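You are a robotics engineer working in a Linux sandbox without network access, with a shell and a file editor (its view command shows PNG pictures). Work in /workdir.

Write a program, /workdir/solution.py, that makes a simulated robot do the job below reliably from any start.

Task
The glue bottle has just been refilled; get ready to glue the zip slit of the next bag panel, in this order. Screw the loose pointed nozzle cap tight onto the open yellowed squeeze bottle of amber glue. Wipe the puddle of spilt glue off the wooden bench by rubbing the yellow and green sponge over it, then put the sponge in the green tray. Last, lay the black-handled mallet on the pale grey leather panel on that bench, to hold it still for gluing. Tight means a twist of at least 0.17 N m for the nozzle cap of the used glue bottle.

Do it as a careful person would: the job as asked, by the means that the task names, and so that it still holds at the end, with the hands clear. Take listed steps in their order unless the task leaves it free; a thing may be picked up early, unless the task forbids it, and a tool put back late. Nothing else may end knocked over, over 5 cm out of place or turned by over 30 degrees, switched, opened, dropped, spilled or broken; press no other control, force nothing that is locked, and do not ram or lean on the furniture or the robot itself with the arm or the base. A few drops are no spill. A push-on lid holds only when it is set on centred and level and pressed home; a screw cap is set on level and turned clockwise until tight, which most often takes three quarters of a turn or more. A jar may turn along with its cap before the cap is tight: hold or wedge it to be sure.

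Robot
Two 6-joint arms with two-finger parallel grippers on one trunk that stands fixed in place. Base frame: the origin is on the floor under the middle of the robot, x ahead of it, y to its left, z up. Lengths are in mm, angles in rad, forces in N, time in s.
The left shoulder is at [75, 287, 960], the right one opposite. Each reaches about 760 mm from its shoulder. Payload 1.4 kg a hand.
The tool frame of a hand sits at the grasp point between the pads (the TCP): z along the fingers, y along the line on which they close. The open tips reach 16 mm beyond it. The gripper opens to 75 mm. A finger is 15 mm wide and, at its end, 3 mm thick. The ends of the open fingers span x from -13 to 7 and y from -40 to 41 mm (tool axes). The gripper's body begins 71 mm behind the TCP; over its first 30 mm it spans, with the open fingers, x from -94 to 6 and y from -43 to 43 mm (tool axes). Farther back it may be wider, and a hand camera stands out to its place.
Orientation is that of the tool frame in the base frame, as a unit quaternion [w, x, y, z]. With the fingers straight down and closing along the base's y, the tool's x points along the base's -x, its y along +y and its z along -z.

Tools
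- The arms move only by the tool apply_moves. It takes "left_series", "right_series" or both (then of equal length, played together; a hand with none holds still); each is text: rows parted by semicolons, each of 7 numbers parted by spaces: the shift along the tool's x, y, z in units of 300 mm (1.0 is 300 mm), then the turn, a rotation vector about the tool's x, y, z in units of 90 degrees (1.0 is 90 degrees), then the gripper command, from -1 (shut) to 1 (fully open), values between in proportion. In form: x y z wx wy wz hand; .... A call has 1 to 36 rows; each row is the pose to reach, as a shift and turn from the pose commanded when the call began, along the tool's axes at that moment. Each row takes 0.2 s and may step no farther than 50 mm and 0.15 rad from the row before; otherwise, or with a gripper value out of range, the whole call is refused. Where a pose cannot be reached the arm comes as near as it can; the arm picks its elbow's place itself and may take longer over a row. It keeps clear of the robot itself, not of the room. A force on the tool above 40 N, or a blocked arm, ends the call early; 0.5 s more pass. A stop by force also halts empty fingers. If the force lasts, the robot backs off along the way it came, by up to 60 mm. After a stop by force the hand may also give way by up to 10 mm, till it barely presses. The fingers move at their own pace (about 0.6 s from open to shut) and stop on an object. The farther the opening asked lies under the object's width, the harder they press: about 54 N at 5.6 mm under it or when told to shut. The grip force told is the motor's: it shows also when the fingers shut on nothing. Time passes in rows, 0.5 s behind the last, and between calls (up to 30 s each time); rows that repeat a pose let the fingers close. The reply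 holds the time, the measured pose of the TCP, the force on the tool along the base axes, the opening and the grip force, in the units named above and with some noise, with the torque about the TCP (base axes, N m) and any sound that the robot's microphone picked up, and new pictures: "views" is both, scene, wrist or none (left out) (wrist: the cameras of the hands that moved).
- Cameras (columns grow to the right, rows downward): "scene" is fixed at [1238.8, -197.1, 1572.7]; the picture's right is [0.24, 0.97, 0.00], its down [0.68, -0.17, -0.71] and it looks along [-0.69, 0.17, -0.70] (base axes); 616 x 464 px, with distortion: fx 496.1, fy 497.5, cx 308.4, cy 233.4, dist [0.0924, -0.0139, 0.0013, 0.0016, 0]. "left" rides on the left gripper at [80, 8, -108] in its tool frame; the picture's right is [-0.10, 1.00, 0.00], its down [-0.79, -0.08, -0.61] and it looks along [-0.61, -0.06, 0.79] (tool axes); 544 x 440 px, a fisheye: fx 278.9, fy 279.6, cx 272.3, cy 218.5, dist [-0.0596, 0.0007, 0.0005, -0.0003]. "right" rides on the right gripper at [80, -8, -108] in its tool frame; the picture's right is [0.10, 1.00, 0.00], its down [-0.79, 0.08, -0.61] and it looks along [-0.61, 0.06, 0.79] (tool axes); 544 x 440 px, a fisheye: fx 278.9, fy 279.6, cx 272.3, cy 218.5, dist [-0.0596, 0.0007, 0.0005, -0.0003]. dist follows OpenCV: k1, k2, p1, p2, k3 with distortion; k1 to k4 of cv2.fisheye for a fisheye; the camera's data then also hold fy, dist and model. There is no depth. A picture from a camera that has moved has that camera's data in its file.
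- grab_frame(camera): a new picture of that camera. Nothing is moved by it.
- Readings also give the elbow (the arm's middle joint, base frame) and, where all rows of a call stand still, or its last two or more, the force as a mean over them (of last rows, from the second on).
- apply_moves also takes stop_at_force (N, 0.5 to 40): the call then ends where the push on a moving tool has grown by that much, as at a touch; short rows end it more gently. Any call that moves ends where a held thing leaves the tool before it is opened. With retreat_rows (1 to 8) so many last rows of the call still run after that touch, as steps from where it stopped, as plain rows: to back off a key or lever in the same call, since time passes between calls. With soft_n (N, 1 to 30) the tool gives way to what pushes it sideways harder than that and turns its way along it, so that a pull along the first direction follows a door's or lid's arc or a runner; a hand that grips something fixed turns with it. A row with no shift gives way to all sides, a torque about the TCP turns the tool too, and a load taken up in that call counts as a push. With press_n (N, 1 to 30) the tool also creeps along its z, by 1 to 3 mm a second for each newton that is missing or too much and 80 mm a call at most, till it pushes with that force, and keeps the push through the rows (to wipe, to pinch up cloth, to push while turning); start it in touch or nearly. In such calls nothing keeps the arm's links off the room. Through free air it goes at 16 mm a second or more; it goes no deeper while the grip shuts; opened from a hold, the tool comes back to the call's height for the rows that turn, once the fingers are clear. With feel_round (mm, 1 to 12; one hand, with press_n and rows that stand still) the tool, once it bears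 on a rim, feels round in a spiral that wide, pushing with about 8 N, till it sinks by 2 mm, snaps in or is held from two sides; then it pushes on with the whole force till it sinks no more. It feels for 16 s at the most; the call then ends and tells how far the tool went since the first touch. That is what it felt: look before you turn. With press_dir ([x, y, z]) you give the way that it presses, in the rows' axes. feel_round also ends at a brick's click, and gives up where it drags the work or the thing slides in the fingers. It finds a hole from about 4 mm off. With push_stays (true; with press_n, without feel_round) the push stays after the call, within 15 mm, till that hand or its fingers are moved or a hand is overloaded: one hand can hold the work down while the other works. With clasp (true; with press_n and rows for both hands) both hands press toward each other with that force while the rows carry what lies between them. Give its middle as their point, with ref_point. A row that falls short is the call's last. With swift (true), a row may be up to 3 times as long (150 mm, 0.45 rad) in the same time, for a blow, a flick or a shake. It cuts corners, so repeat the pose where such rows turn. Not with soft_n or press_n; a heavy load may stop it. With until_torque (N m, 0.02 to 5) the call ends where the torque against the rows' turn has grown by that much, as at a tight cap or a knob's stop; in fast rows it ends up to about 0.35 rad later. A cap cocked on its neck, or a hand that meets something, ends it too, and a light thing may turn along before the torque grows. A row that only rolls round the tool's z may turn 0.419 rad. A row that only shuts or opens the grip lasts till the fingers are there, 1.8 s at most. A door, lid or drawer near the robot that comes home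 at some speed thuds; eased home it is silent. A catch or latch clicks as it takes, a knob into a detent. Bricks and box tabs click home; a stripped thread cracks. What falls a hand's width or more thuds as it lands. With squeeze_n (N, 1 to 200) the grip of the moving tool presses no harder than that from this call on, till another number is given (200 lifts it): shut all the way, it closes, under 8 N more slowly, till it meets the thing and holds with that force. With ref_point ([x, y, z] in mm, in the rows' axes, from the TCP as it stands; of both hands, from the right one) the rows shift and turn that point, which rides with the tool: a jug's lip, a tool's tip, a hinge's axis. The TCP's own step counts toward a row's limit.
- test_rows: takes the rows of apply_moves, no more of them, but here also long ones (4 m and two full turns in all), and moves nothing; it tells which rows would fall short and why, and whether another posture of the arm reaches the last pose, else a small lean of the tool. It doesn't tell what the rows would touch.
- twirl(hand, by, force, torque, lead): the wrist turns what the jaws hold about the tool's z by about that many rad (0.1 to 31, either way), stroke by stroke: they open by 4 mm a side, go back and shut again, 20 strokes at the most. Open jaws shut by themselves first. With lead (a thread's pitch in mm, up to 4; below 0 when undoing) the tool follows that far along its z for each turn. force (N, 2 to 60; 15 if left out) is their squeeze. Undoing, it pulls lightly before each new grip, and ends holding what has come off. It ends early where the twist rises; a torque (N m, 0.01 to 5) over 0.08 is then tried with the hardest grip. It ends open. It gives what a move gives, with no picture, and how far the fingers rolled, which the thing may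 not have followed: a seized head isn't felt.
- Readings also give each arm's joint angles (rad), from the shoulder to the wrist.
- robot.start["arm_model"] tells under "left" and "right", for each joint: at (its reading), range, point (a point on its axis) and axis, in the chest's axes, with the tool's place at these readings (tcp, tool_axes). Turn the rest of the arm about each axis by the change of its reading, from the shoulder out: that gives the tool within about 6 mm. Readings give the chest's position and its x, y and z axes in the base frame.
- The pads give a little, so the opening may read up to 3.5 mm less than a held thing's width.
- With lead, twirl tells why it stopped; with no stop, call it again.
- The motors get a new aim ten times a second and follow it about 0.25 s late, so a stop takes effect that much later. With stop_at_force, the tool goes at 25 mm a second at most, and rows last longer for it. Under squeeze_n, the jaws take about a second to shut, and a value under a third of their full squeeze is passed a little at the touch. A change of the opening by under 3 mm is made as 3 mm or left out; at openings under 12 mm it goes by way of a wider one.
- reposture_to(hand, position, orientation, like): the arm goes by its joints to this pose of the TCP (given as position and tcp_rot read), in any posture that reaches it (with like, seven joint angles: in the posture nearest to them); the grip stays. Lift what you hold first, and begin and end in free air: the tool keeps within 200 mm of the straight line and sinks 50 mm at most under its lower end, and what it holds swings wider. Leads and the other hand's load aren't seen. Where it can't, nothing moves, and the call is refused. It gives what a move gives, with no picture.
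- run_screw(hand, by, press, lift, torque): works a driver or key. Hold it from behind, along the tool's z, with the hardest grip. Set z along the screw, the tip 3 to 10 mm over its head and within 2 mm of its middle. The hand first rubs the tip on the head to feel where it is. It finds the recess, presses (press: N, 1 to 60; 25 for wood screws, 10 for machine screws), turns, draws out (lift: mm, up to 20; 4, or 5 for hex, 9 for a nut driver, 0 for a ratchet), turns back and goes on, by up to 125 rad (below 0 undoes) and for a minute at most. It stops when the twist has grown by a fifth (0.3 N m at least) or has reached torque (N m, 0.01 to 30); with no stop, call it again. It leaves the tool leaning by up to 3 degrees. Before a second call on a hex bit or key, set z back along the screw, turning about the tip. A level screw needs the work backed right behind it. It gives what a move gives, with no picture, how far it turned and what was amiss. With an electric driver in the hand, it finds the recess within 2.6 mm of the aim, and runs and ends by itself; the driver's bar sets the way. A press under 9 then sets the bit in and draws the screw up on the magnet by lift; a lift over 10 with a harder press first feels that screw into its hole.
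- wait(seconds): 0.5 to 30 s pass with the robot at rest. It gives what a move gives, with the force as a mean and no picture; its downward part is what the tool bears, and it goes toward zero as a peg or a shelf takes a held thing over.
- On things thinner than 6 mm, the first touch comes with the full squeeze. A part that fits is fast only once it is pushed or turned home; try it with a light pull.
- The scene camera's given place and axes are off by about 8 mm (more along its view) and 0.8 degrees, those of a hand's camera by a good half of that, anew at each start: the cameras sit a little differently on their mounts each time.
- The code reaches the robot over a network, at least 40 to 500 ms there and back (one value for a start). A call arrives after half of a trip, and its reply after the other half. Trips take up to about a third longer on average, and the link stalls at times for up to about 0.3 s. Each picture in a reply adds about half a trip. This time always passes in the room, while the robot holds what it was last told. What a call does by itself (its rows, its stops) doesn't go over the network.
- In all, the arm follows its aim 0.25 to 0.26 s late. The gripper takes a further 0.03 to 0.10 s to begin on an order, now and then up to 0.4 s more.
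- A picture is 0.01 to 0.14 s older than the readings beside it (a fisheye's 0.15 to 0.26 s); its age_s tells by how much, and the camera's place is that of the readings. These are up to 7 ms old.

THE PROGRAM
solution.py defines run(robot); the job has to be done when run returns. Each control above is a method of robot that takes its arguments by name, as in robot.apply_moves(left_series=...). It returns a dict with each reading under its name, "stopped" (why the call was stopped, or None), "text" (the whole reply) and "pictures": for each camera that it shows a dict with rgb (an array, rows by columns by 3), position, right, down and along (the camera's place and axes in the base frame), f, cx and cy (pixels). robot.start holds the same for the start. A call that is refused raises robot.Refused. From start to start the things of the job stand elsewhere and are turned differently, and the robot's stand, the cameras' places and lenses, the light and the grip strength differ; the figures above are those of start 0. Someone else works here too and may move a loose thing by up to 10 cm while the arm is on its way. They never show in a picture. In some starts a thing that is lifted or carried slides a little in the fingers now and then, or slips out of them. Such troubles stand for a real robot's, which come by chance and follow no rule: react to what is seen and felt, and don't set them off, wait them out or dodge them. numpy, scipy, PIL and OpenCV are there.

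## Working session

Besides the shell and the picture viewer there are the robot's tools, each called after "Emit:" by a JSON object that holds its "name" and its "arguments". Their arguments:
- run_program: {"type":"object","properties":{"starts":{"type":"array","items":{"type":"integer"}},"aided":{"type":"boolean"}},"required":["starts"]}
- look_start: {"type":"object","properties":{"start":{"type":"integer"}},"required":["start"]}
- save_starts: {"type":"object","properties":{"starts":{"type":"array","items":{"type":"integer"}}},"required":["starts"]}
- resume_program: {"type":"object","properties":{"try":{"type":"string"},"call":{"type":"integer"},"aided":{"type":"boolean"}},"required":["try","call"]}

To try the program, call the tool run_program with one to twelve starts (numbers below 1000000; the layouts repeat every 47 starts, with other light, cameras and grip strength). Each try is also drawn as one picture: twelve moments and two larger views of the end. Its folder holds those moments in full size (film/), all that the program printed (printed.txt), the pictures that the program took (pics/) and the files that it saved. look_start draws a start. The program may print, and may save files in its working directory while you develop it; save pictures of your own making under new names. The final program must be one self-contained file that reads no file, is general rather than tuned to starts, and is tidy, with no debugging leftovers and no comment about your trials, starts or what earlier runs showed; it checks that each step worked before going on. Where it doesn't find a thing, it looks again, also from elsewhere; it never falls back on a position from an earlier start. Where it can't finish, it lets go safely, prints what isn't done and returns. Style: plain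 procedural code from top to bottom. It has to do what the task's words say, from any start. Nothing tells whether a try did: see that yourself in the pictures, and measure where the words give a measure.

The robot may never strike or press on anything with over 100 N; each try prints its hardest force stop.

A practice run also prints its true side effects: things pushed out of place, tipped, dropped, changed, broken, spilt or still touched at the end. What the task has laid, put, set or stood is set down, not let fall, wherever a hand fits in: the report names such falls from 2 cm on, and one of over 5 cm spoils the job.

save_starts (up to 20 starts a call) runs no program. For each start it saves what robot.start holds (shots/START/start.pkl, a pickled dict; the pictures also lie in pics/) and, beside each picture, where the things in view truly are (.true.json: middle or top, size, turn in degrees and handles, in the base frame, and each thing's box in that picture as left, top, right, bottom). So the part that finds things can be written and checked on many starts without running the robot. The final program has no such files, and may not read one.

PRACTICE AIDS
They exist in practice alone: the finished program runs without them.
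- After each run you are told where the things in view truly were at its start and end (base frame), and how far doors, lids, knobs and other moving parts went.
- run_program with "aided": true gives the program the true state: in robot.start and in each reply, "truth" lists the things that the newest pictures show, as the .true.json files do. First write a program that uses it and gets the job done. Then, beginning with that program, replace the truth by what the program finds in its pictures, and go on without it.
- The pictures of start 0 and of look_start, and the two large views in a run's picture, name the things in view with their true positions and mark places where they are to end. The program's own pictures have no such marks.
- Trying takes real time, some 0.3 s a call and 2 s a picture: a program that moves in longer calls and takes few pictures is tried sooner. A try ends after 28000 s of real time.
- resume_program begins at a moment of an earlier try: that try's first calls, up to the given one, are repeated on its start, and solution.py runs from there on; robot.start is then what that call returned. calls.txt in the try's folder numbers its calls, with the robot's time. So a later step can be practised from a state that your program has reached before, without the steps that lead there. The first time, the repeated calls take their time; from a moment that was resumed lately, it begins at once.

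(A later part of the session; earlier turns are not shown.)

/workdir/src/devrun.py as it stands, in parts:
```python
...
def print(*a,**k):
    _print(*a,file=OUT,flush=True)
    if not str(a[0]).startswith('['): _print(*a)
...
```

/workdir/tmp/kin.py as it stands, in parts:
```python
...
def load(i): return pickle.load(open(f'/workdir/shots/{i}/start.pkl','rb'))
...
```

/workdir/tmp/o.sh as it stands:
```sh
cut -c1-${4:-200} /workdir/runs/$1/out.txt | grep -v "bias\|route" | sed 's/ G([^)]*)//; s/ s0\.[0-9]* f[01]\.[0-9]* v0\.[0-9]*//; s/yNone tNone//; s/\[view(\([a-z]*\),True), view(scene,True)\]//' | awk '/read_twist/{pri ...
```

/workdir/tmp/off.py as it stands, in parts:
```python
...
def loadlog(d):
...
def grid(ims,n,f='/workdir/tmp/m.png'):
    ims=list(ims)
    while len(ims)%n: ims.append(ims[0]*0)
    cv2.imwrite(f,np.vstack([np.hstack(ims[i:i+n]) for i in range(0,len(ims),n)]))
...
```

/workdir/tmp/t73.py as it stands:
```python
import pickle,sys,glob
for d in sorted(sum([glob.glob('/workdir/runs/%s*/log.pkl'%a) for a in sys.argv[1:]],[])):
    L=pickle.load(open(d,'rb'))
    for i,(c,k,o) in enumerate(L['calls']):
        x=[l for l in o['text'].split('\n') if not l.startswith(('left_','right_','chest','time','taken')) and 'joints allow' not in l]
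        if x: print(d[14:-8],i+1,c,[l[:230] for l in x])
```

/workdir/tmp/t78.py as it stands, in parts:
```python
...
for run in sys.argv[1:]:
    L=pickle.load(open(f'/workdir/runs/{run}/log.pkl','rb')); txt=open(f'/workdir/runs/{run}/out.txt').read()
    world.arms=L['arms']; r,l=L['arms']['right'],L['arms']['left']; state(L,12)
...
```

View /workdir/runs/055_start734/film.png

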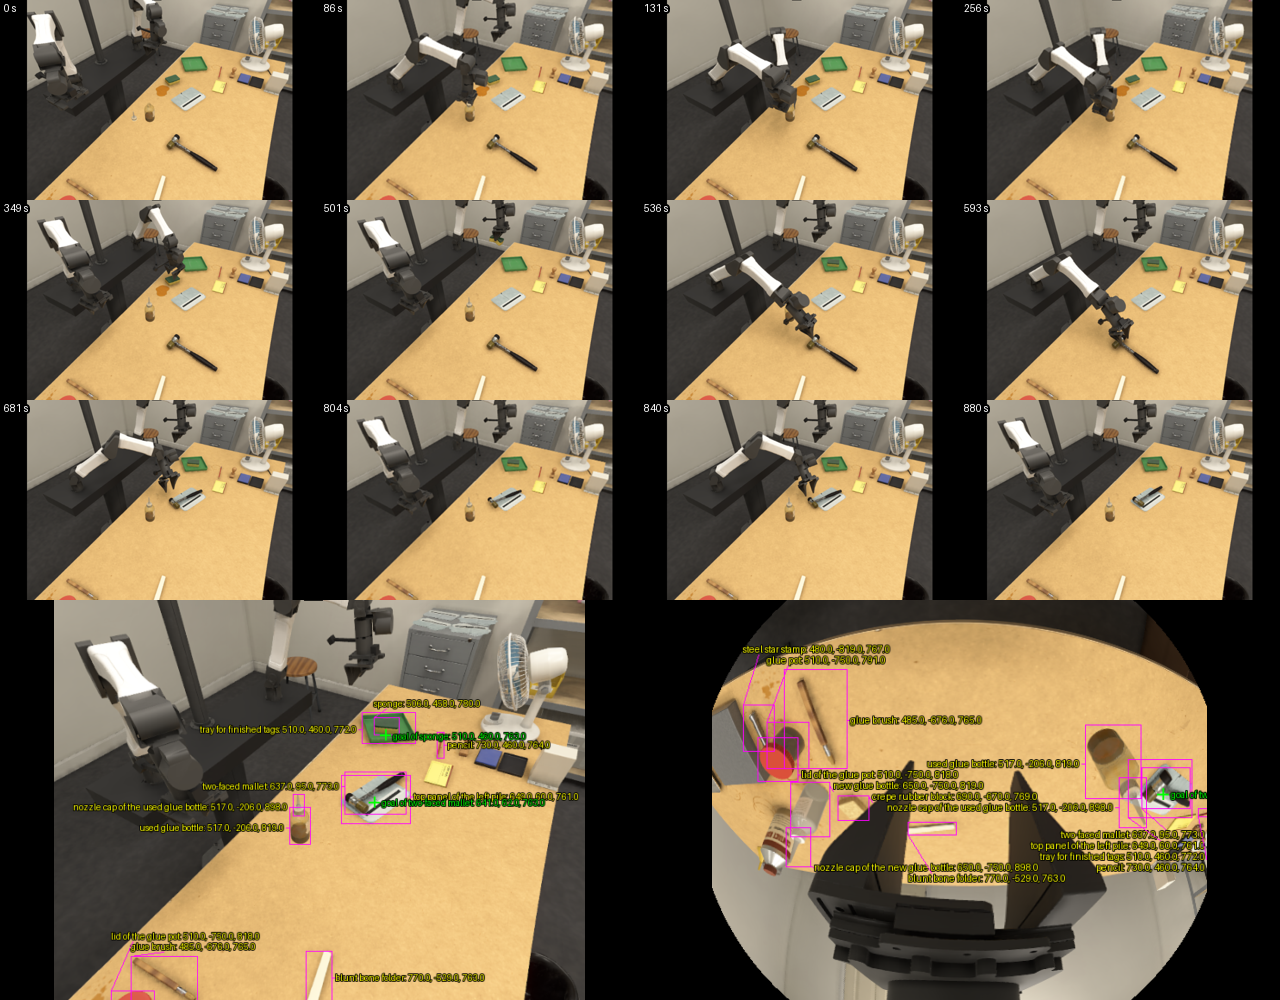

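```bash
cd /workdir && cat tmp/v.py; python - <<'E'
import pickle,numpy as np
L=pickle.load(open('runs/055_start734/log.pkl','rb'))
C=L['calls']
for i in list(range(362,376))+list(range(441,448))+list(range(481,496)):
    c=C[i]; r=c[2]
    s=c[1].get('right_series')
    print(i+1,c[0],{k:v for k,v in c[1].items() if 'series' not in k and k not in('like',)}, 'rows',len(s.split(';')) if s else '', r.get('time_s'), r.get('right_position'), r.get('right_opening'), r.get('right_gripper_force'), r.get('right_wrist_force'), r.get('right_torque'), r.get('stopped'), [l for l in r.get('text','').split('\n') if 'sound' in l or 'thud' in l])
E
ls runs/055_start734/pics | tail -50
```

```text
exec(open('/workdir/tmp/off.py').read())
L=loadlog(sys.argv[1]); ims=[]
for c in sys.argv[2:]:
    v=L['by'][int(c)]; im=cv2.resize(v.rgb[:,:,::-1],(544,440)); cv2.putText(im,f'{v.name} {v.call}',(4,14),0,0.5,(0,0,255),1); ims.append(im)
grid(ims,min(3,len(ims)))
363 apply_moves {} rows 2 600.5 [691.0, -331.2, 778.3] 43.6 0.1 [2.4, 0.6, 1.4] [-0.04, 0.09, -0.07] None []
364 apply_moves {} rows 2 601.5 [691.4, -330.8, 779.5] 43.6 0.2 [-3.4, 0.8, -0.9] [-0.03, -0.04, -0.04] None []
365 apply_moves {} rows 3 602.7 [690.5, -330.4, 775.6] 43.6 0.0 [0.1, 0.7, 3.6] [-0.02, 0.15, -0.02] None []
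366 apply_moves {'squeeze_n': 200.0} rows 4 604.3 [690.0, -331.2, 775.1] 13.5 50.8 [-8.2, -0.3, 3.8] [0.02, -0.01, 0.02] None []
367 apply_moves {} rows 10 606.9 [653.6, -323.9, 845.7] 13.5 51.4 [5.6, -0.7, -4.0] [0.01, -0.02, 0.03] None []
368 apply_moves {} rows 36 615.0 [600.5, -6.6, 899.8] 13.2 50.9 [-10.4, -4.7, -3.9] [0.07, -0.04, 0.09] None []
369 apply_moves {} rows 4 616.4 [596.1, -8.8, 858.3] 13.2 51.1 [-3.6, -1.0, -3.1] [-0.03, 0.01, 0.0] None []
370 grab_frame {'camera': 'right'} rows  None None None None None None None []
371 grab_frame {'camera': 'scene'} rows  None None None None None None None []
372 apply_moves {} rows 4 619.2 [615.5, 15.0, 857.7] 0.0 39.5 [-1.5, 0.2, -0.1] [0.0, -0.02, -0.04] stopped in row 4 (right hand): the held thing left the tool; the commanded pose is now the measured one []
373 reposture_to {'hand': 'right', 'position': [615.5, 15.0, 857.7], 'orientation': [np.float64(0.3618438980297371), np.float64(-0.4787934451829947), np.float64(0.7726666662347702), np.float64(0.20691073727114806)]} rows  620.0 [615.7, 14.6, 857.8] 0.0 39.1 [1.4, 0.7, 0.4] [-0.01, 0.03, -0.04] None []
374 apply_moves {'squeeze_n': 200} rows 4 621.7 [615.7, 14.6, 857.7] 45.5 0.0 [0.1, 0.0, -0.1] [0.01, 0.03, 0.01] None []
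375 apply_moves {} rows 5 623.3 [604.0, -1.0, 900.7] 45.5 0.0 [-3.3, -0.2, -0.8] [-0.02, -0.04, -0.05] None []
376 apply_moves {} rows 35 631.0 [398.9, -436.7, 997.7] 45.5 0.1 [-2.8, 0.8, -1.3] [0.01, -0.04, 0.04] None []
442 apply_moves {} rows 3 768.4 [560.8, -21.9, 780.2] 53.5 0.1 [-3.4, -2.8, 1.3] [-0.03, 0.0, -0.01] None []
443 apply_moves {} rows 2 769.4 [562.1, -22.7, 778.1] 53.5 0.0 [-6.0, -4.9, 2.0] [0.04, 0.08, 0.05] None []
444 apply_moves {'squeeze_n': 200.0} rows 4 771.0 [563.5, -21.7, 778.7] 30.4 51.0 [-4.7, -4.0, 1.8] [-0.05, 0.04, 0.05] None []
445 apply_moves {} rows 9 773.3 [549.0, -6.3, 854.7] 0.0 39.4 [0.9, 0.4, -0.1] [-0.02, 0.06, -0.05] stopped in row 8 (right hand): the held thing left the tool; the commanded pose is now the measured one []
446 reposture_to {'hand': 'right', 'position': [549.0, -6.3, 854.7], 'orientation': [np.float64(0.3989940151346591), np.float64(0.21799673007357315), np.float64(0.8879866802996924), np.float64(-0.06899896502328692)]} rows  774.1 [548.7, -5.5, 854.8] 0.0 39.4 [-0.8, 0.3, 0.3] [-0.01, -0.02, 0.02] None []
447 apply_moves {'squeeze_n': 200} rows 4 775.9 [548.8, -5.7, 854.8] 54.1 0.0 [0.1, 0.2, 0.0] [-0.04, 0.01, 0.0] None []
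448 apply_moves {} rows 5 777.5 [532.6, 2.2, 897.0] 54.1 0.0 [-0.8, -2.3, -0.9] [0.01, 0.05, 0.1] None []
482 apply_moves {} rows 2 849.5 [550.6, -20.9, 778.1] 54.1 0.0 [-2.5, -2.5, 3.2] [0.06, 0.07, 0.02] None []
483 apply_moves {'squeeze_n': 200.0} rows 4 851.1 [552.5, -19.5, 777.9] 30.4 50.6 [-2.3, -0.9, 1.6] [-0.04, 0.07, 0.03] None []
484 apply_moves {} rows 9 853.5 [513.6, -4.8, 841.5] 30.4 51.1 [1.0, -1.3, -5.8] [-0.05, 0.16, 0.01] None []
485 apply_moves {} rows 7 855.6 [538.7, 14.4, 856.3] 30.4 51.1 [-6.0, -4.2, -3.5] [-0.13, 0.1, -0.05] None []
486 grab_frame {'camera': 'right'} rows  None None None None None None None []
487 grab_frame {'camera': 'scene'} rows  None None None None None None None []
488 apply_moves {} rows 4 858.0 [556.7, 4.8, 830.5] 30.4 51.0 [-2.7, -1.5, -1.6] [-0.16, 0.16, -0.03] None []
489 apply_moves {} rows 3 859.2 [563.3, 1.8, 811.3] 30.4 51.2 [-7.8, -5.9, -1.9] [-0.17, 0.14, -0.06] None []
490 apply_moves {} rows 3 860.4 [574.8, -0.6, 799.3] 30.4 51.3 [-6.9, -4.8, -1.7] [-0.11, 0.11, -0.04] None []
491 apply_moves {} rows 2 861.4 [576.3, -0.1, 792.7] 30.4 50.7 [-0.6, 0.3, -0.8] [-0.15, 0.2, 0.03] None []
492 apply_moves {} rows 2 862.4 [575.9, -0.3, 783.7] 30.4 50.7 [-6.9, -5.6, -2.0] [-0.15, 0.14, 0.02] None []
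493 apply_moves {} rows 2 863.5 [576.6, 0.1, 782.9] 30.4 51.1 [1.6, 1.4, -1.1] [-0.16, 0.19, 0.01] None []
494 apply_moves {} rows 3 864.7 [576.7, 0.3, 780.0] 30.4 50.4 [-7.6, -6.4, 2.8] [-0.13, -0.21, -0.02] None []
495 apply_moves {'squeeze_n': 200} rows 4 867.1 [576.3, 1.3, 781.0] 54.5 0.1 [-0.4, -0.2, 0.2] [0.0, 0.01, -0.02] None []
496 apply_moves {} rows 8 869.3 [541.0, 10.9, 848.0] 54.5 0.2 [4.7, 5.1, -0.8] [0.02, 0.04, 0.04] None []
455_left.json
455_left.png
458_left.json
458_left.png
460_right.json
460_right.png
462_right.json
462_right.png
464_right.json
464_right.png
465_scene.json
465_scene.png
469_right.json
469_right.png
470_scene.json
470_scene.png
473_right.json
473_right.png
474_scene.json
474_scene.png
493_left.json
493_left.png
495_left.json
495_left.png
498_left.json
498_left.png
500_right.json
500_right.png
502_right.json
502_right.png
504_right.json
504_right.png
505_scene.json
505_scene.png
509_right.json
509_right.png
510_scene.json
510_scene.png
513_right.json
513_right.png
514_scene.json
514_scene.png
525_right.json
525_right.png
526_scene.json
526_scene.png
537_right.json
537_right.png
538_scene.json
538_scene.png
```

```bash
cd /workdir && python tmp/t111.py 2>&1 | tail -130
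```

```text
  3.4 035_start313 op 12.9 lean 37 roll -14 tips [ 8.  11.1] 
  3.5 044_start319 op 13.1 lean 43 roll -13 tips [ 8. 11.] 
  4.4 051_start498 op 13.1 lean 44 roll -12 tips [ 7.4 10.1] DROP
  4.9 049_start492 op 13.0 lean 42 roll -13 tips [6.6 9.6] 
  5.0 033_start367 op 13.2 lean 39 roll -17 tips [5.7 9.5] 
  5.4 034_start305 op 13.2 lean 46 roll -13 tips [6.1 9.1] 
  5.5 049_start483 op 13.1 lean 36 roll -11 tips [6.5 9. ] 
  5.5 032_start295 op 13.2 lean 36 roll -11 tips [6.5 9. ] 
  5.6 035_start314 op 13.3 lean 46 roll -16 tips [5.2 8.9] DROP
  5.7 035_start308 op 13.2 lean 45 roll -16 tips [5.  8.8] 
  6.3 044_start340 op 13.0 lean 43 roll -15 tips [4.8 8.2] 
  6.3 051_start498 op 13.1 lean 44 roll -13 tips [5.3 8.2] DROP
  6.4 048_start478 op 13.0 lean 39 roll -11 tips [5.7 8.1] 
  6.4 052_start313 op 12.9 lean 37 roll -13 tips [5.1 8.1] 
  6.6 035_start315 op 13.3 lean 35 roll -16 tips [4.4 7.9] DROP
  6.6 044_start315 op 13.3 lean 35 roll -15 tips [4.4 7.9] 
  6.9 035_start315 op 13.3 lean 35 roll -16 tips [4.1 7.6] 
  7.1 052_start313 op 12.9 lean 37 roll -13 tips [4.4 7.4] DROP
  7.7 046_start315 op 12.9 lean 35 roll -15 tips [3.4 6.8] 
  8.8 052_start319 op 13.3 lean 43 roll -13 tips [2.7 5.7] 
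  9.4 052_start498 op 13.4 lean 49 roll -12 tips [2.3 5.1] 
  9.5 032_start302 op 13.3 lean 46 roll -2 tips [4.6 5. ] 
  9.7 038_start316 op 13.3 lean 47 roll -0 tips [4.8 4.8] DROP
  9.8 047_start473 op 13.5 lean 46 roll 2 tips [4.1 4.7] 
 10.8 038_start316 op 13.3 lean 47 roll -0 tips [3.7 3.7] 
 10.8 048_start482 op 13.3 lean 41 roll -6 tips [2.3 3.7] 
 10.9 034_start299 op 13.3 lean 41 roll 3 tips [3.  3.6] 
 11.4 032_start294 op 13.5 lean 42 roll -6 tips [1.8 3.1] 
 11.4 032_start303 op 13.6 lean 48 roll -1 tips [3.  3.1] 
 11.4 046_start323 op 13.4 lean 36 roll -2 tips [2.6 3.1] 
 11.4 049_start490 op 13.3 lean 46 roll -3 tips [2.4 3.1] 
 11.4 044_start318 op 13.4 lean 42 roll -0 tips [3.  3.1] 
 11.5 045_start324 op 13.5 lean 36 roll 3 tips [2.3 3. ] 
 11.6 034_start301 op 13.7 lean 30 roll -1 tips [2.6 2.9] 
 11.8 048_start479 op 13.4 lean 45 roll 2 tips [2.4 2.7] 
 11.9 049_start491 op 13.5 lean 48 roll -1 tips [2.4 2.6] 
 11.9 034_start298 op 13.4 lean 29 roll -1 tips [2.4 2.6] 
 11.9 046_start299 op 13.5 lean 42 roll 2 tips [2.1 2.6] 
 12.0 045_start327 op 13.7 lean 34 roll -1 tips [2.3 2.5] 
 12.0 045_start323 op 13.6 lean 36 roll -3 tips [1.8 2.5] 
 12.1 051_start499 op 13.5 lean 46 roll 1 tips [2.3 2.4] 
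 12.2 047_start471 op 13.6 lean 35 roll 1 tips [2.1 2.3] 
 12.4 051_start486 op 13.5 lean 29 roll -1 tips [1.9 2.1] 
 12.4 046_start299 op 13.5 lean 42 roll 3 tips [1.5 2.1] 
 12.4 038_start317 op 13.6 lean 36 roll 4 tips [1.2 2.1] 
 12.4 035_start312 op 13.5 lean 35 roll 0 tips [2.  2.1] 
 12.5 034_start306 op 13.6 lean 31 roll 1 tips [1.9 2. ] 
 12.6 038_start321 op 13.6 lean 34 roll 0 tips [1.8 1.9] 
 12.7 046_start323 op 13.6 lean 36 roll -2 tips [1.2 1.8] 
 12.8 045_start326 op 13.4 lean 36 roll -2 tips [1.3 1.7] 
 12.9 044_start299 op 13.5 lean 42 roll 2 tips [1.  1.6] 
 13.1 054_start713 op 13.5 lean 44 roll 2 tips [1.  1.4] 
 13.2 053_start718 op 13.6 lean 45 roll -0 tips [1.2 1.3] 
 13.4 054_start745 op 13.4 lean 50 roll -3 tips [0.5 1.1] 
 13.7 054_start714 op 13.7 lean 45 roll 2 tips [0.4 0.8] 
 13.7 055_start736 op 13.6 lean 48 roll 2 tips [0.2 0.8] 
 13.7 052_start316 op 13.4 lean 47 roll -0 tips [0.7 0.8] 
 13.8 055_start742 op 13.4 lean 46 roll 1 tips [0.5 0.7] 
 13.8 055_start738 op 13.4 lean 49 roll -2 tips [0.3 0.7] 
 13.8 054_start731 op 13.6 lean 48 roll -1 tips [0.4 0.7] 
 14.1 055_start734 op 13.5 lean 46 roll 0 tips [0.4 0.4] DROP
  1.6 035_start307 op 30.2 lean 36 roll 12 tips [ 7.4 13.9] 
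  2.1 047_start472 op 30.1 lean 47 roll 15 tips [ 5.6 13.4] 
  2.7 051_start470 op 30.4 lean 46 roll -14 tips [ 5.2 12.8] 
  3.2 033_start329 op 30.2 lean 45 roll -14 tips [ 5.  12.3] 
  4.1 046_start307 op 30.2 lean 36 roll 12 tips [ 4.9 11.4] 
  4.3 048_start480 op 30.2 lean 36 roll 14 tips [ 3.9 11.2] 
  4.3 033_start356 op 30.1 lean 34 roll 11 tips [ 5.4 11.2] DROP
  4.8 038_start322 op 30.5 lean 28 roll 14 tips [ 3.1 10.7] 
  4.9 035_start314 op 30.2 lean 36 roll 11 tips [ 4.6 10.6] 
  5.5 052_start307 op 30.2 lean 36 roll 12 tips [ 3.6 10. ] 
  5.7 052_start472 op 30.1 lean 47 roll 15 tips [2.2 9.8] 
  9.0 033_start343 op 30.4 lean 49 roll -7 tips [2.7 6.5] 
  9.7 045_start390 op 30.6 lean 49 roll -7 tips [1.9 5.8] 
 10.4 048_start477 op 30.4 lean 32 roll 2 tips [3.9 5.1] 
 10.8 044_start343 op 30.4 lean 49 roll -7 tips [0.8 4.7] 
 11.3 051_start488 op 30.7 lean 39 roll 1 tips [3.6 4.2] 
 11.6 034_start300 op 30.4 lean 39 roll 1 tips [3.6 3.9] 
 11.6 045_start325 op 30.6 lean 43 roll -4 tips [1.7 3.9] 
 11.7 033_start356 op 30.4 lean 45 roll -4 tips [1.9 3.8] 
 12.3 051_start662 op 30.5 lean 39 roll -3 tips [1.4 3.2] 
 12.5 046_start297 op 30.4 lean 33 roll -3 tips [1.6 3. ] 
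 12.6 048_start521 op 30.4 lean 39 roll -3 tips [1.1 2.9] 
 12.7 055_start734 op 30.4 lean 46 roll 1 tips [2.5 2.8] DROP
 12.7 055_start719 op 30.6 lean 49 roll -7 tips [-0.8  2.8] 
 12.8 046_start325 op 30.6 lean 43 roll -4 tips [0.6 2.7] 
 12.8 047_start475 op 30.5 lean 39 roll 0 tips [2.5 2.7] 
 13.2 047_start476 op 30.4 lean 46 roll 0 tips [2.2 2.3] 
 13.4 033_start297 op 30.4 lean 34 roll -3 tips [0.6 2.1] 
 13.8 054_start732 op 30.5 lean 45 roll -4 tips [-0.3  1.7] 
 13.8 055_start734 op 30.4 lean 46 roll 1 tips [1.2 1.7] 
 14.0 053_start707 op 30.4 lean 46 roll 2 tips [0.7 1.5] 
 14.0 033_start375 op 30.4 lean 37 roll 1 tips [1.1 1.5] 
 14.1 053_start727 op 30.5 lean 41 roll 1 tips [0.8 1.4] 
 14.3 054_start732 op 30.5 lean 44 roll -4 tips [-0.7  1.2] DROP
 14.4 053_start711 op 30.6 lean 47 roll 1 tips [0.7 1.1] 
 14.5 055_start705 op 30.4 lean 44 roll -0 tips [1. 1.] 
 14.5 054_start728 op 30.5 lean 45 roll -2 tips [-0.3  1. ] 
 14.8 053_start733 op 30.5 lean 34 roll 2 tips [-0.3  0.7] 
 14.9 053_start715 op 30.5 lean 47 roll -0 tips [0.4 0.6] 
```

```bash
cd /workdir && python tmp/v.py 055_start734 358 370 371 436 486 487
```

```text
(no output)
```

View /workdir/tmp/m.png

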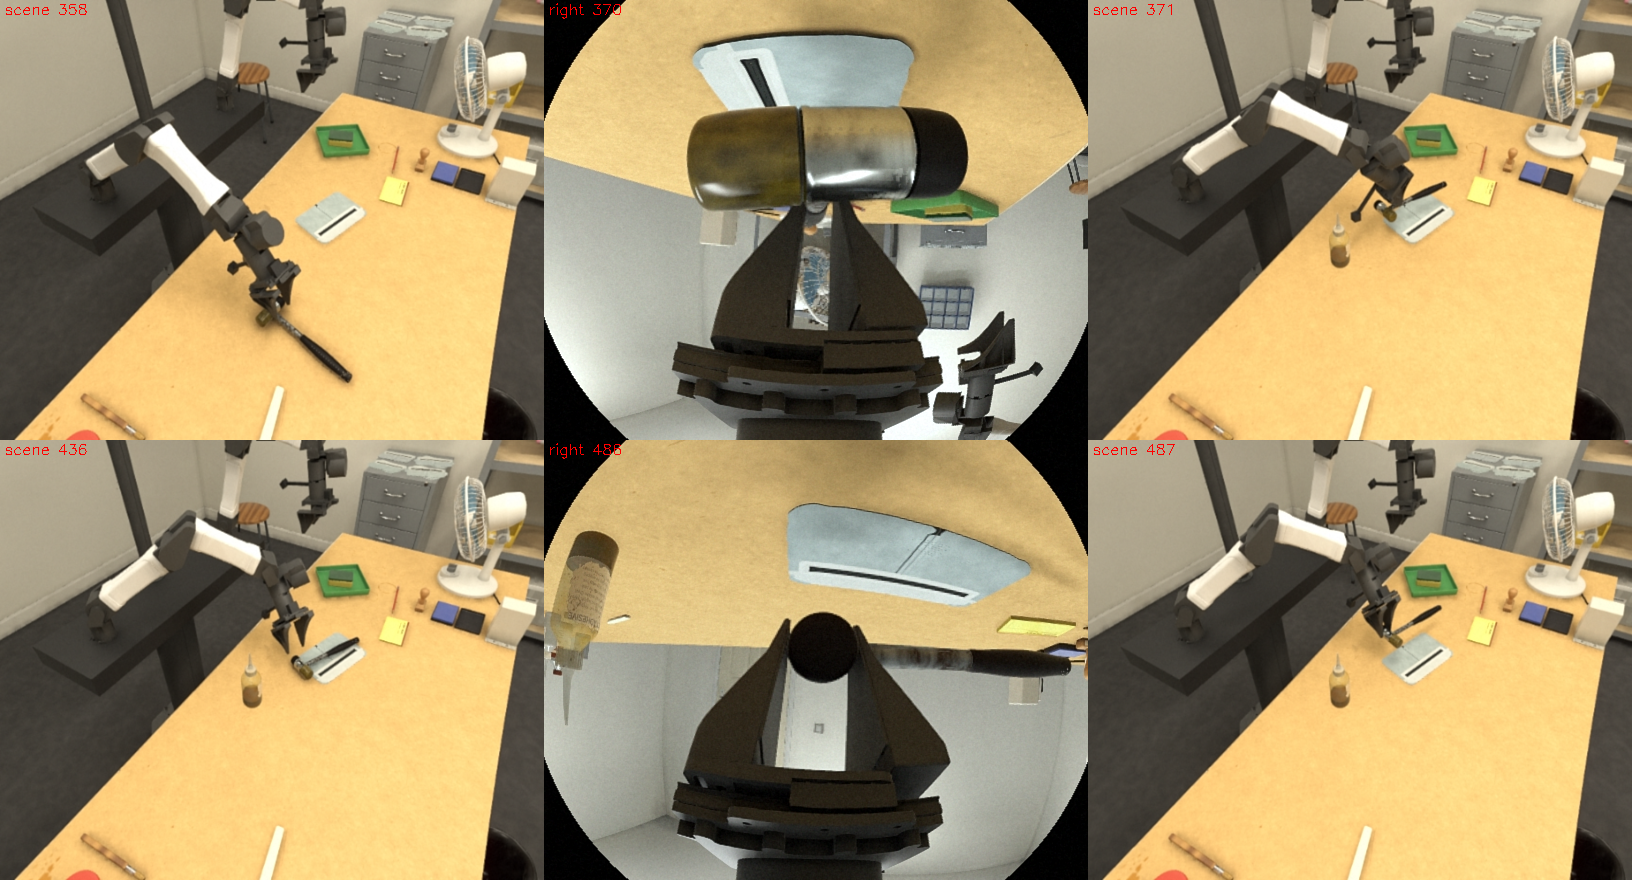

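```bash
cd /workdir && cat > tmp/t120.py <<'E'
import pickle,glob,numpy as np,re,sys
for d in sorted(glob.glob('/workdir/runs/0[3-9]*_start*/')):
    try: L=pickle.load(open(d+'log.pkl','rb'))
    except Exception as e: continue
    C=L['calls']; held=None
    txt=open(d+'out.txt').read()
    if 'sponge_in_tray' not in txt and 'MALLET' not in txt: continue
    n0=int(re.search(r'\[(\d+)\] (sponge_in_tray|MALLET)',txt).group(1))
    for i,c in enumerate(C):
        if i<n0: continue
        r=c[2]
        if 'right_opening' not in r: continue
        s=c[1].get('right_series')
        if s is None: continue
        g=float(s.split()[-1])
        if g==-1 and held is None and r['right_opening']>5:
            held=[(r['time_s'],r['right_position'][2],r['right_opening'])]
        elif held is not None:
            if g!=-1 or r['stopped']:
                if r['stopped']: held.append((r['time_s'],r['right_position'][2],r['right_opening']))
                h=np.array(held)
                if h[:,1].max()-h[0,1]>25:
                    if np.ptp(h[:,2])>0.15 or len(sys.argv)>1:
                        print(d.split('/')[-2],' '.join('%.0fs/%.0f/%.1f'%(t-h[0,0],z-h[0,1],o) for t,z,o in h),'DROP' if r['stopped'] else '')
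                held=None
            else: held.append((r['time_s'],r['right_position'][2],r['right_opening']))
E
python tmp/t120.py; echo; python tmp/t120.py all | tail -22; grep -l "let fall" runs/*/* 2>/dev/null | head; ls runs/055_start734
```

```text
032_start295 0s/0/13.2 3s/70/12.9 7s/77/12.9 10s/57/12.9 12s/40/12.9 13s/25/12.9 14s/16/12.9 16s/11/12.9 17s/8/12.9 18s/2/13.2 
032_start303 0s/0/13.6 2s/68/13.6 9s/82/13.3 11s/57/13.3 13s/45/13.3 14s/25/13.3 15s/18/13.3 16s/10/13.3 17s/11/13.3 19s/1/13.3 
033_start356 0s/0/30.1 2s/68/30.1 4s/186/0.0 DROP
033_start356 0s/0/30.4 2s/68/30.6 10s/117/30.4 12s/78/30.4 14s/55/30.4 16s/41/30.4 17s/20/30.4 18s/21/30.4 19s/11/30.4 20s/9/30.4 22s/4/30.4 
034_start300 0s/0/30.4 2s/72/30.4 10s/192/30.7 14s/80/30.7 16s/54/30.7 17s/42/30.7 18s/26/30.7 19s/17/30.7 20s/7/30.7 21s/10/30.7 22s/2/30.4 
034_start306 0s/0/13.6 2s/73/13.4 10s/82/13.4 12s/53/13.4 14s/42/13.4 15s/24/13.4 16s/13/13.4 17s/8/13.4 18s/5/13.4 20s/-1/13.4 
035_start313 0s/0/12.9 2s/70/12.9 8s/81/13.3 11s/58/13.3 12s/43/13.3 13s/28/13.3 14s/17/13.3 15s/13/13.3 16s/11/13.3 17s/6/13.3 
035_start314 0s/0/13.3 3s/73/13.3 4s/227/0.0 DROP
035_start315 0s/0/13.3 2s/69/13.3 5s/75/0.0 DROP
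038_start316 0s/0/13.3 2s/94/0.0 DROP
044_start315 0s/0/13.3 3s/69/13.3 9s/76/13.3 12s/60/13.3 13s/44/13.3 15s/32/13.3 16s/22/13.3 17s/14/13.3 19s/14/13.3 20s/8/12.9 
044_start318 0s/0/13.4 2s/72/13.4 10s/85/13.6 12s/85/13.6 15s/51/13.4 16s/38/13.4 18s/23/13.4 18s/12/13.4 20s/10/13.4 21s/-0/13.6 22s/-2/13.6 
046_start315 0s/0/12.9 2s/70/12.9 9s/72/12.9 13s/86/12.9 17s/58/12.9 18s/44/12.9 20s/28/13.3 21s/17/13.3 22s/14/13.3 23s/12/13.3 25s/8/12.9 
049_start492 0s/0/13.0 3s/71/13.0 7s/84/13.0 9s/55/13.0 10s/41/13.0 12s/26/13.0 13s/18/13.0 14s/8/13.0 15s/8/13.0 16s/2/13.3 
051_start470 0s/0/30.4 2s/71/30.4 10s/82/30.1 13s/56/30.1 14s/42/30.1 15s/28/30.1 16s/19/30.1 17s/5/30.1 18s/6/30.1 20s/2/30.1 
051_start498 0s/0/13.1 2s/78/0.0 DROP
051_start498 0s/0/13.1 2s/68/13.1 8s/168/0.0 DROP
052_start313 0s/0/12.9 2s/92/0.0 DROP
052_start313 0s/0/12.9 3s/69/12.9 8s/83/12.9 11s/58/12.9 12s/44/12.9 13s/29/12.9 14s/18/12.9 15s/14/12.9 16s/11/12.9 17s/5/13.3 
053_start711 0s/0/30.6 2s/68/30.6 10s/263/30.6 16s/75/30.4 18s/55/30.4 19s/37/30.4 20s/22/30.4 22s/14/30.4 22s/5/30.4 24s/8/30.4 25s/1/30.4 
053_start718 0s/0/13.6 3s/68/13.3 10s/86/13.3 12s/56/13.3 14s/39/13.3 15s/26/13.3 16s/20/13.3 17s/10/13.3 19s/9/13.3 20s/2/13.3 
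054_start732 0s/0/30.5 2s/78/0.0 DROP
055_start734 0s/0/13.5 3s/71/13.5 11s/125/13.2 12s/83/13.2 15s/83/0.0 DROP
055_start734 0s/0/30.4 2s/76/0.0 DROP

052_start498 0s/0/13.4 2s/70/13.4 10s/87/13.4 12s/87/13.4 14s/55/13.4 15s/43/13.4 17s/26/13.4 18s/18/13.4 19s/8/13.4 20s/8/13.4 21s/2/13.4 
053_start707 0s/0/30.4 3s/67/30.4 11s/81/30.4 13s/81/30.4 16s/56/30.4 18s/37/30.4 19s/26/30.4 21s/15/30.4 22s/12/30.4 24s/9/30.4 25s/4/30.4 
053_start711 0s/0/30.6 2s/68/30.6 10s/263/30.6 16s/75/30.4 18s/55/30.4 19s/37/30.4 20s/22/30.4 22s/14/30.4 22s/5/30.4 24s/8/30.4 25s/1/30.4 
053_start715 0s/0/30.5 3s/68/30.5 11s/82/30.5 12s/82/30.5 15s/58/30.5 16s/42/30.5 18s/28/30.5 19s/16/30.5 21s/12/30.5 22s/9/30.5 24s/4/30.5 
053_start718 0s/0/13.6 3s/68/13.3 10s/86/13.3 12s/56/13.3 14s/39/13.3 15s/26/13.3 16s/20/13.3 17s/10/13.3 19s/9/13.3 20s/2/13.3 
053_start727 0s/0/30.5 2s/71/30.5 10s/265/30.5 15s/80/30.5 18s/50/30.5 19s/33/30.5 20s/19/30.5 21s/12/30.5 22s/6/30.5 23s/4/30.5 25s/-0/30.5 
053_start733 0s/0/30.5 2s/67/30.5 10s/122/30.5 11s/82/30.5 14s/56/30.5 15s/42/30.5 16s/27/30.5 17s/16/30.5 18s/8/30.5 19s/8/30.5 21s/4/30.5 
054_start713 0s/0/13.5 2s/70/13.5 10s/86/13.5 11s/86/13.5 13s/59/13.5 14s/43/13.5 15s/32/13.5 16s/15/13.5 18s/14/13.5 18s/12/13.5 20s/4/13.5 
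054_start714 0s/0/13.7 3s/73/13.7 7s/81/13.7 10s/57/13.7 11s/40/13.7 12s/27/13.7 14s/16/13.7 14s/12/13.7 16s/9/13.7 17s/5/13.7 
054_start728 0s/0/30.5 2s/70/30.5 10s/238/30.5 13s/78/30.5 16s/51/30.5 17s/42/30.5 19s/23/30.5 20s/17/30.5 21s/6/30.5 22s/5/30.5 23s/3/30.5 
054_start731 0s/0/13.6 2s/69/13.6 10s/213/13.6 13s/81/13.6 15s/53/13.6 16s/37/13.6 17s/22/13.6 18s/14/13.6 19s/7/13.6 20s/1/13.6 22s/-0/13.6 
054_start732 0s/0/30.5 2s/78/0.0 DROP
054_start732 0s/0/30.5 2s/69/30.5 10s/301/30.5 13s/77/30.5 16s/54/30.5 17s/41/30.5 18s/26/30.5 19s/17/30.5 20s/11/30.5 21s/9/30.5 23s/4/30.5 
054_start745 0s/0/13.4 3s/71/13.4 11s/85/13.4 12s/84/13.4 16s/58/13.4 17s/38/13.4 19s/32/13.4 20s/6/13.4 22s/12/13.4 23s/16/13.4 25s/3/13.4 
055_start705 0s/0/30.4 3s/70/30.4 11s/206/30.4 13s/83/30.4 16s/58/30.4 18s/40/30.4 19s/29/30.4 20s/18/30.4 21s/13/30.4 23s/7/30.4 24s/4/30.4 
055_start719 0s/0/30.6 3s/72/30.6 11s/219/30.6 15s/76/30.6 17s/57/30.6 18s/37/30.6 20s/25/30.6 21s/16/30.6 22s/4/30.6 23s/4/30.6 24s/1/30.6 
055_start734 0s/0/13.5 3s/71/13.5 11s/125/13.2 12s/83/13.2 15s/83/0.0 DROP
055_start734 0s/0/30.4 2s/76/0.0 DROP
055_start734 0s/0/30.4 2s/64/30.4 4s/78/30.4 7s/53/30.4 8s/33/30.4 9s/21/30.4 10s/15/30.4 11s/6/30.4 12s/5/30.4 14s/2/30.4 
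055_start736 0s/0/13.6 2s/71/13.6 10s/82/13.6 12s/81/13.6 14s/55/13.6 15s/36/13.6 16s/22/13.6 17s/7/13.6 18s/12/13.6 19s/5/13.6 20s/3/13.6 
055_start738 0s/0/13.4 2s/71/13.4 11s/74/13.4 12s/74/13.4 15s/52/13.4 16s/36/13.4 17s/20/13.4 18s/11/13.4 19s/3/13.4 20s/-1/13.4 22s/-4/13.4 
055_start742 0s/0/13.4 2s/69/13.4 10s/226/13.4 14s/88/13.4 16s/55/13.4 18s/44/13.4 19s/27/13.4 20s/19/13.4 21s/11/13.4 22s/13/13.4 23s/4/13.4 
calls.txt
film
film.png
log.pkl
out.txt
pics
printed.txt
solution.py
```

```bash
cd /workdir && cat > tmp/t121.py <<'E'
exec(open('/workdir/tmp/off.py').read())
import re
ims=[]
for run in sys.argv[1:]:
    L=loadlog(run); txt=open(f'/workdir/runs/{run}/out.txt').read()
    for m in re.finditer(r'\[(\d+)\] check_on \[panel\]',txt):
        c=int(m.group(1))-1
        v=L['by'][c]; im=v.rgb[:,:,::-1].copy(); cv2.putText(im,f'{run} {v.call}',(4,14),0,0.5,(0,0,255),1); ims.append(im); break
grid(ims,3)
E
python tmp/t121.py 055_start734 055_start736 055_start738 055_start742 054_start713 054_start731
```

```text
(no output)
```

View /workdir/tmp/m.png

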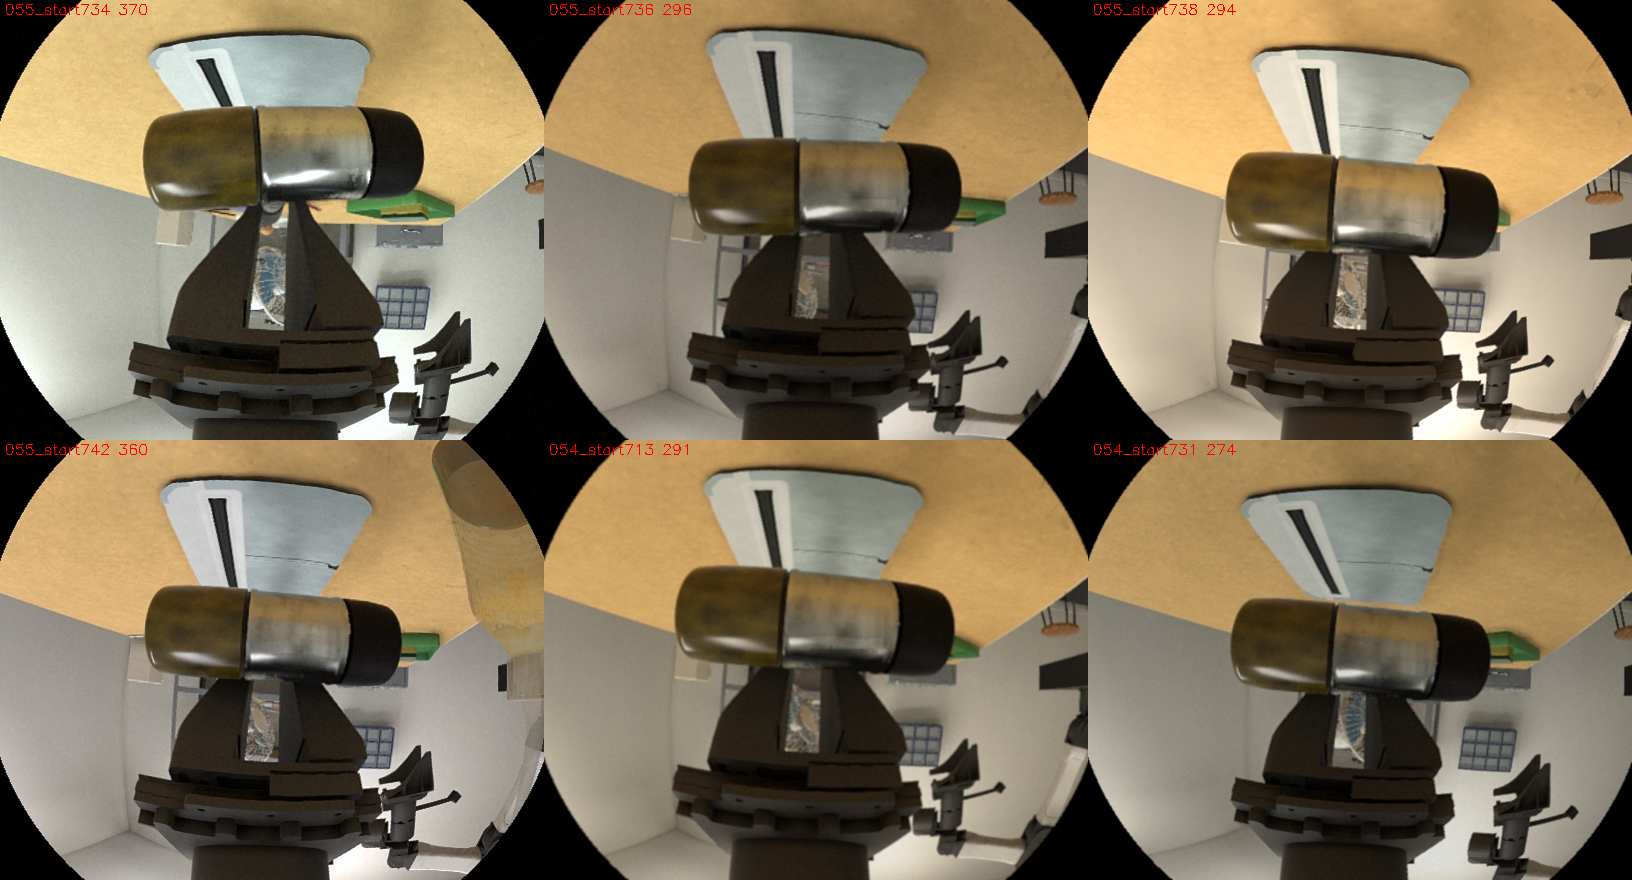

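```bash
cd /workdir && sh tmp/o.sh 055_start719 | head -60; python tmp/t85.py 055; python tmp/t73.py 055
```

```text
[12] take_stock  -> None bottleP([446.4 -59.9] 0 b0) true 
 capP([ 421.4 -274.1] 0 b0) true 
 trayP([581.9 409.3] 47 b0) true 
 panelP([637.2  44.6] 69 b0) true 
 spongeP([417.9 183.6] 107 b0) true 
 malletP([ 602.9 -234.6] 140 b0) true 
arr1960 6.1s
[12] cap_stroke  -> [14, 2.30, 3.67]  
[16] check_on [cap]  -> 0.19 cap=0.88/0.75 bot=0.33/0.76 tra=0.65 pan=0.90 spo=0.80 mal=0.37/0.74 | cap:0.88/0.76 now P([ 421.4 -273.9] 0 b0) true
[18] lower right P([ 421.4 -273.9] 0 b0) [55, 42] -> 42.80 tcp[ 417.2 -275.2   62. ] op46.1 F[2.2, 0.9, 2.0]  
[20] check_on [cap]  -> 0.23 cap=0.87/0.76 bot=0.34/0.77 tra=0.65 pan=0.89 spo=0.80 mal=0.38/0.73 | cap:0.87/0.76 now P([ 421.6 -273.8] 0 b0) true
[26] lower right P([ 421.6 -273.8] 0 b0) [30, 20, 10, 0] -> 0.01 tcp[ 416.7 -274.4   19.2] op46.1 F[3.5, 1.0, 0.4]  
[27] shut_on right -> None tcp[ 416.6 -274.6   19.4] op30.2 F[3.2, 0.7, 0.4]  
[28] cap_in_hand  -> [-1.7  0.1 20.4] None 
[29] cap_stroke  -> [14, 2.30, 3.67]  
[31] check_hold right -> None tcp[451.1 -65.5 161.8] op30.2 F[0.1, -0.4, 0.2] 
[33] check_on [bottle]  -> 0.80 bot=0.38/0.76 tra=0.59 pan=0.91 spo=0.82 mal=0.43/0.78 | bot:0.46/0.76 now P([446.1 -60.7] 0 b0) true  
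[33] cap_stroke  -> [14, 2.30, 3.67]  
[35] lower right P([446.1 -60.7] 128 b106) [30, 26] -> 24.67 tcp[449.6 -65.5 150. ] op30.2 F[5.8, 2.3, 0.7]  
[36] check_hold right -> None tcp[449.4 -65.  149.3] op30.2 F[5.8, 2.3, 0.7] 
[36] cap_in_hand  -> [-1.8  0.1 20.4] None 
[36] cap_stroke  -> [14, 2.30, 3.67]  
[36] cap_stroke  -> [14, 2.30, 3.67]  
[43] lower right P([446.5 -60.5] 128 b106) [22, 18, 15, 2] -> 8.91 tcp[451.6 -64.8 134.3] op30.2 F[6.1, 4.7, 7.9]  
[43] find_neck  -> 8.91  
[44] check_hold right -> None tcp[451.6 -64.8 134.3] op30.2 F[6.1, 4.7, 7.9] 
[44] cap_in_hand  -> [-1.8  0.1 20.4] None 
[48] let_go right P([446.5 -60.5] 0 b106) -> None tcp[442.  -55.9 132.5] op46.4 F[0.0, -0.8, -1.0] 
[51] best_hold  ->  
[54] check_on [bottle]  -> 2.05 bot=0.36/0.69 tra=0.65 pan=0.92 spo=0.81 mal=0.37/0.74 | bot:0.37/0.69 now P([445.2 -62.1] 0 b0) true  
[54] cap_on_bottle  -> True P([445.2 -62.1] 0 b106) 
[54] centre_on_cap  -> 108.75 P([445.  -62.3] 0 b106) 
[57] lower left P([445.  -62.3] 0 b0) [55, 42] -> 40.59 tcp[428.1 -30.5 123.7] op74.9 F[-2.1, 2.3, 1.0]  
[59] cap_on_bottle  -> True P([445.  -62.3] 0 b109) 
[59] centre_on_cap  -> 112.25 P([445.7 -62.1] 0 b109) 
[65] lower left P([445.7 -62.1] 0 b0) [30, 20, 12, 0] -> 0.71 tcp[438.9 -50.   83.8] op74.9 F[0.5, 0.3, 2.0]  
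[66] hold_bottle left right -> None tcp[438.  -49.8  84. ] op60.8 F[2.5, -1.3, -1.0] 1.6s
[66] cap_stroke  -> [-11, -0.84, 0.65]  
[77] lower right P([443.3 -63.2] -48 b106) [34, 24, 14, 0] -> 6.49 tcp[445.1 -61.  135.6] op46.4 F[7.2, 3.0, 0.4]  
the fingers met something on the way down to the cap; trying again
[97] cap_on_bottle  -> True None 
[97] take_stock  -> None bottleP([445.8 -60.7] 0 b0) true 
 trayP([582.  409.2] 47 b0) true 
 panelP([637.2  44.6] 69 b0) true 
 spongeP([417.9 183.7] 107 b0) true 
 malletP([ 603.1 -234.8] 140 b0) true 
 capP([445.8 -60.7] 0 b106) true 
arr1960 4.3s
[99] best_hold  ->  
[102] check_on [bottle]  -> 1.12 bot=0.35/0.69 tra=0.65 pan=0.92 spo=0.82 mal=0.42/0.75 | bot:0.35/0.69 now P([446.1 -61.8] 0 b0) true  
[102] cap_on_bottle  -> True P([446.1 -61.8] 0 b106) 
[102] centre_on_cap  -> 109.25 P([445.9 -61. ] 0 b106) 
[105] lower left P([445.9 -61. ] 0 b0) [55, 42] -> 42.67 tcp[435.8 -26.8 125.8] op74.9 F[-2.4, 1.9, 1.4]  
[107] cap_on_bottle  -> True P([445.9 -61. ] 0 b109) 
[107] centre_on_cap  -> 111.25 P([446.4 -61.5] 0 b109) 
[113] lower left P([446.4 -61.5] 0 b0) [30, 20, 12, 0] -> -0.28 tcp[441.9 -47.3  82.8] op74.9 F[-2.2, 1.6, 1.6]  
[114] hold_bottle left right -> None tcp[443.  -47.   82.8] op63.0 F[-3.5, 0.5, 1.6] 
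[114] cap_stroke  -> [0, -0.58, 0.79]  
[124] lower right P([445.1 -62.1] -33 b106) [34, 24, 14, 0] -> 0.46 tcp[443.2 -60.6 128. ] op46.4 F[2.3, 1.7, 0.0]  
0.01 0.06 0.00 -0.03 0.09 0.09 0.07 0.06 0.05 0.06 0.09 0.08 0.07 0.08 0.10 0.00 0.10 0.04 -0.01 0.05 0.04 0.06 0.08 0.01 0.10 0.10 0.06 0.13 0.23 0.24 0.23 0.27 0.33 0.34 0.31 0.39 0.26 0.35 [219] shift_off_puddle left -> None tcp[442.8 -48.   82.3] op62.6 F[-1.4, 2.2, 0.6]P([446.4 -61.5] 0 b0) gap 4 
055_start705 turns 1.52 lean ['40'] tips 109 107 107 108 106 108 107 111 107 107
055_start719 turns 0.56 lean ['-11', '0'] tips 110 112 111 110 109 110 110 110 107 110
055_start734 turns 1.48 lean ['-22'] tips 112 110 110 111 110 110 109 110 110 110 110 110 110 110 108 110 111
055_start736 turns 0.52 lean ['-11'] tips 111 111 111 111 111 111 111 110
055_start738 turns 0.52 lean ['-11'] tips 111 111 111 112 110 109 111
055_start742 turns 1.53 lean ['-11'] tips 111 111 111 110 110 111 111 111 111 111 110 109 111 110 110 110 109 110
055_start734 372 apply_moves ['stopped in row 4 (right hand): the held thing left the tool; the commanded pose is now the measured one']
055_start734 445 apply_moves ['stopped in row 8 (right hand): the held thing left the tool; the commanded pose is now the measured one']
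```

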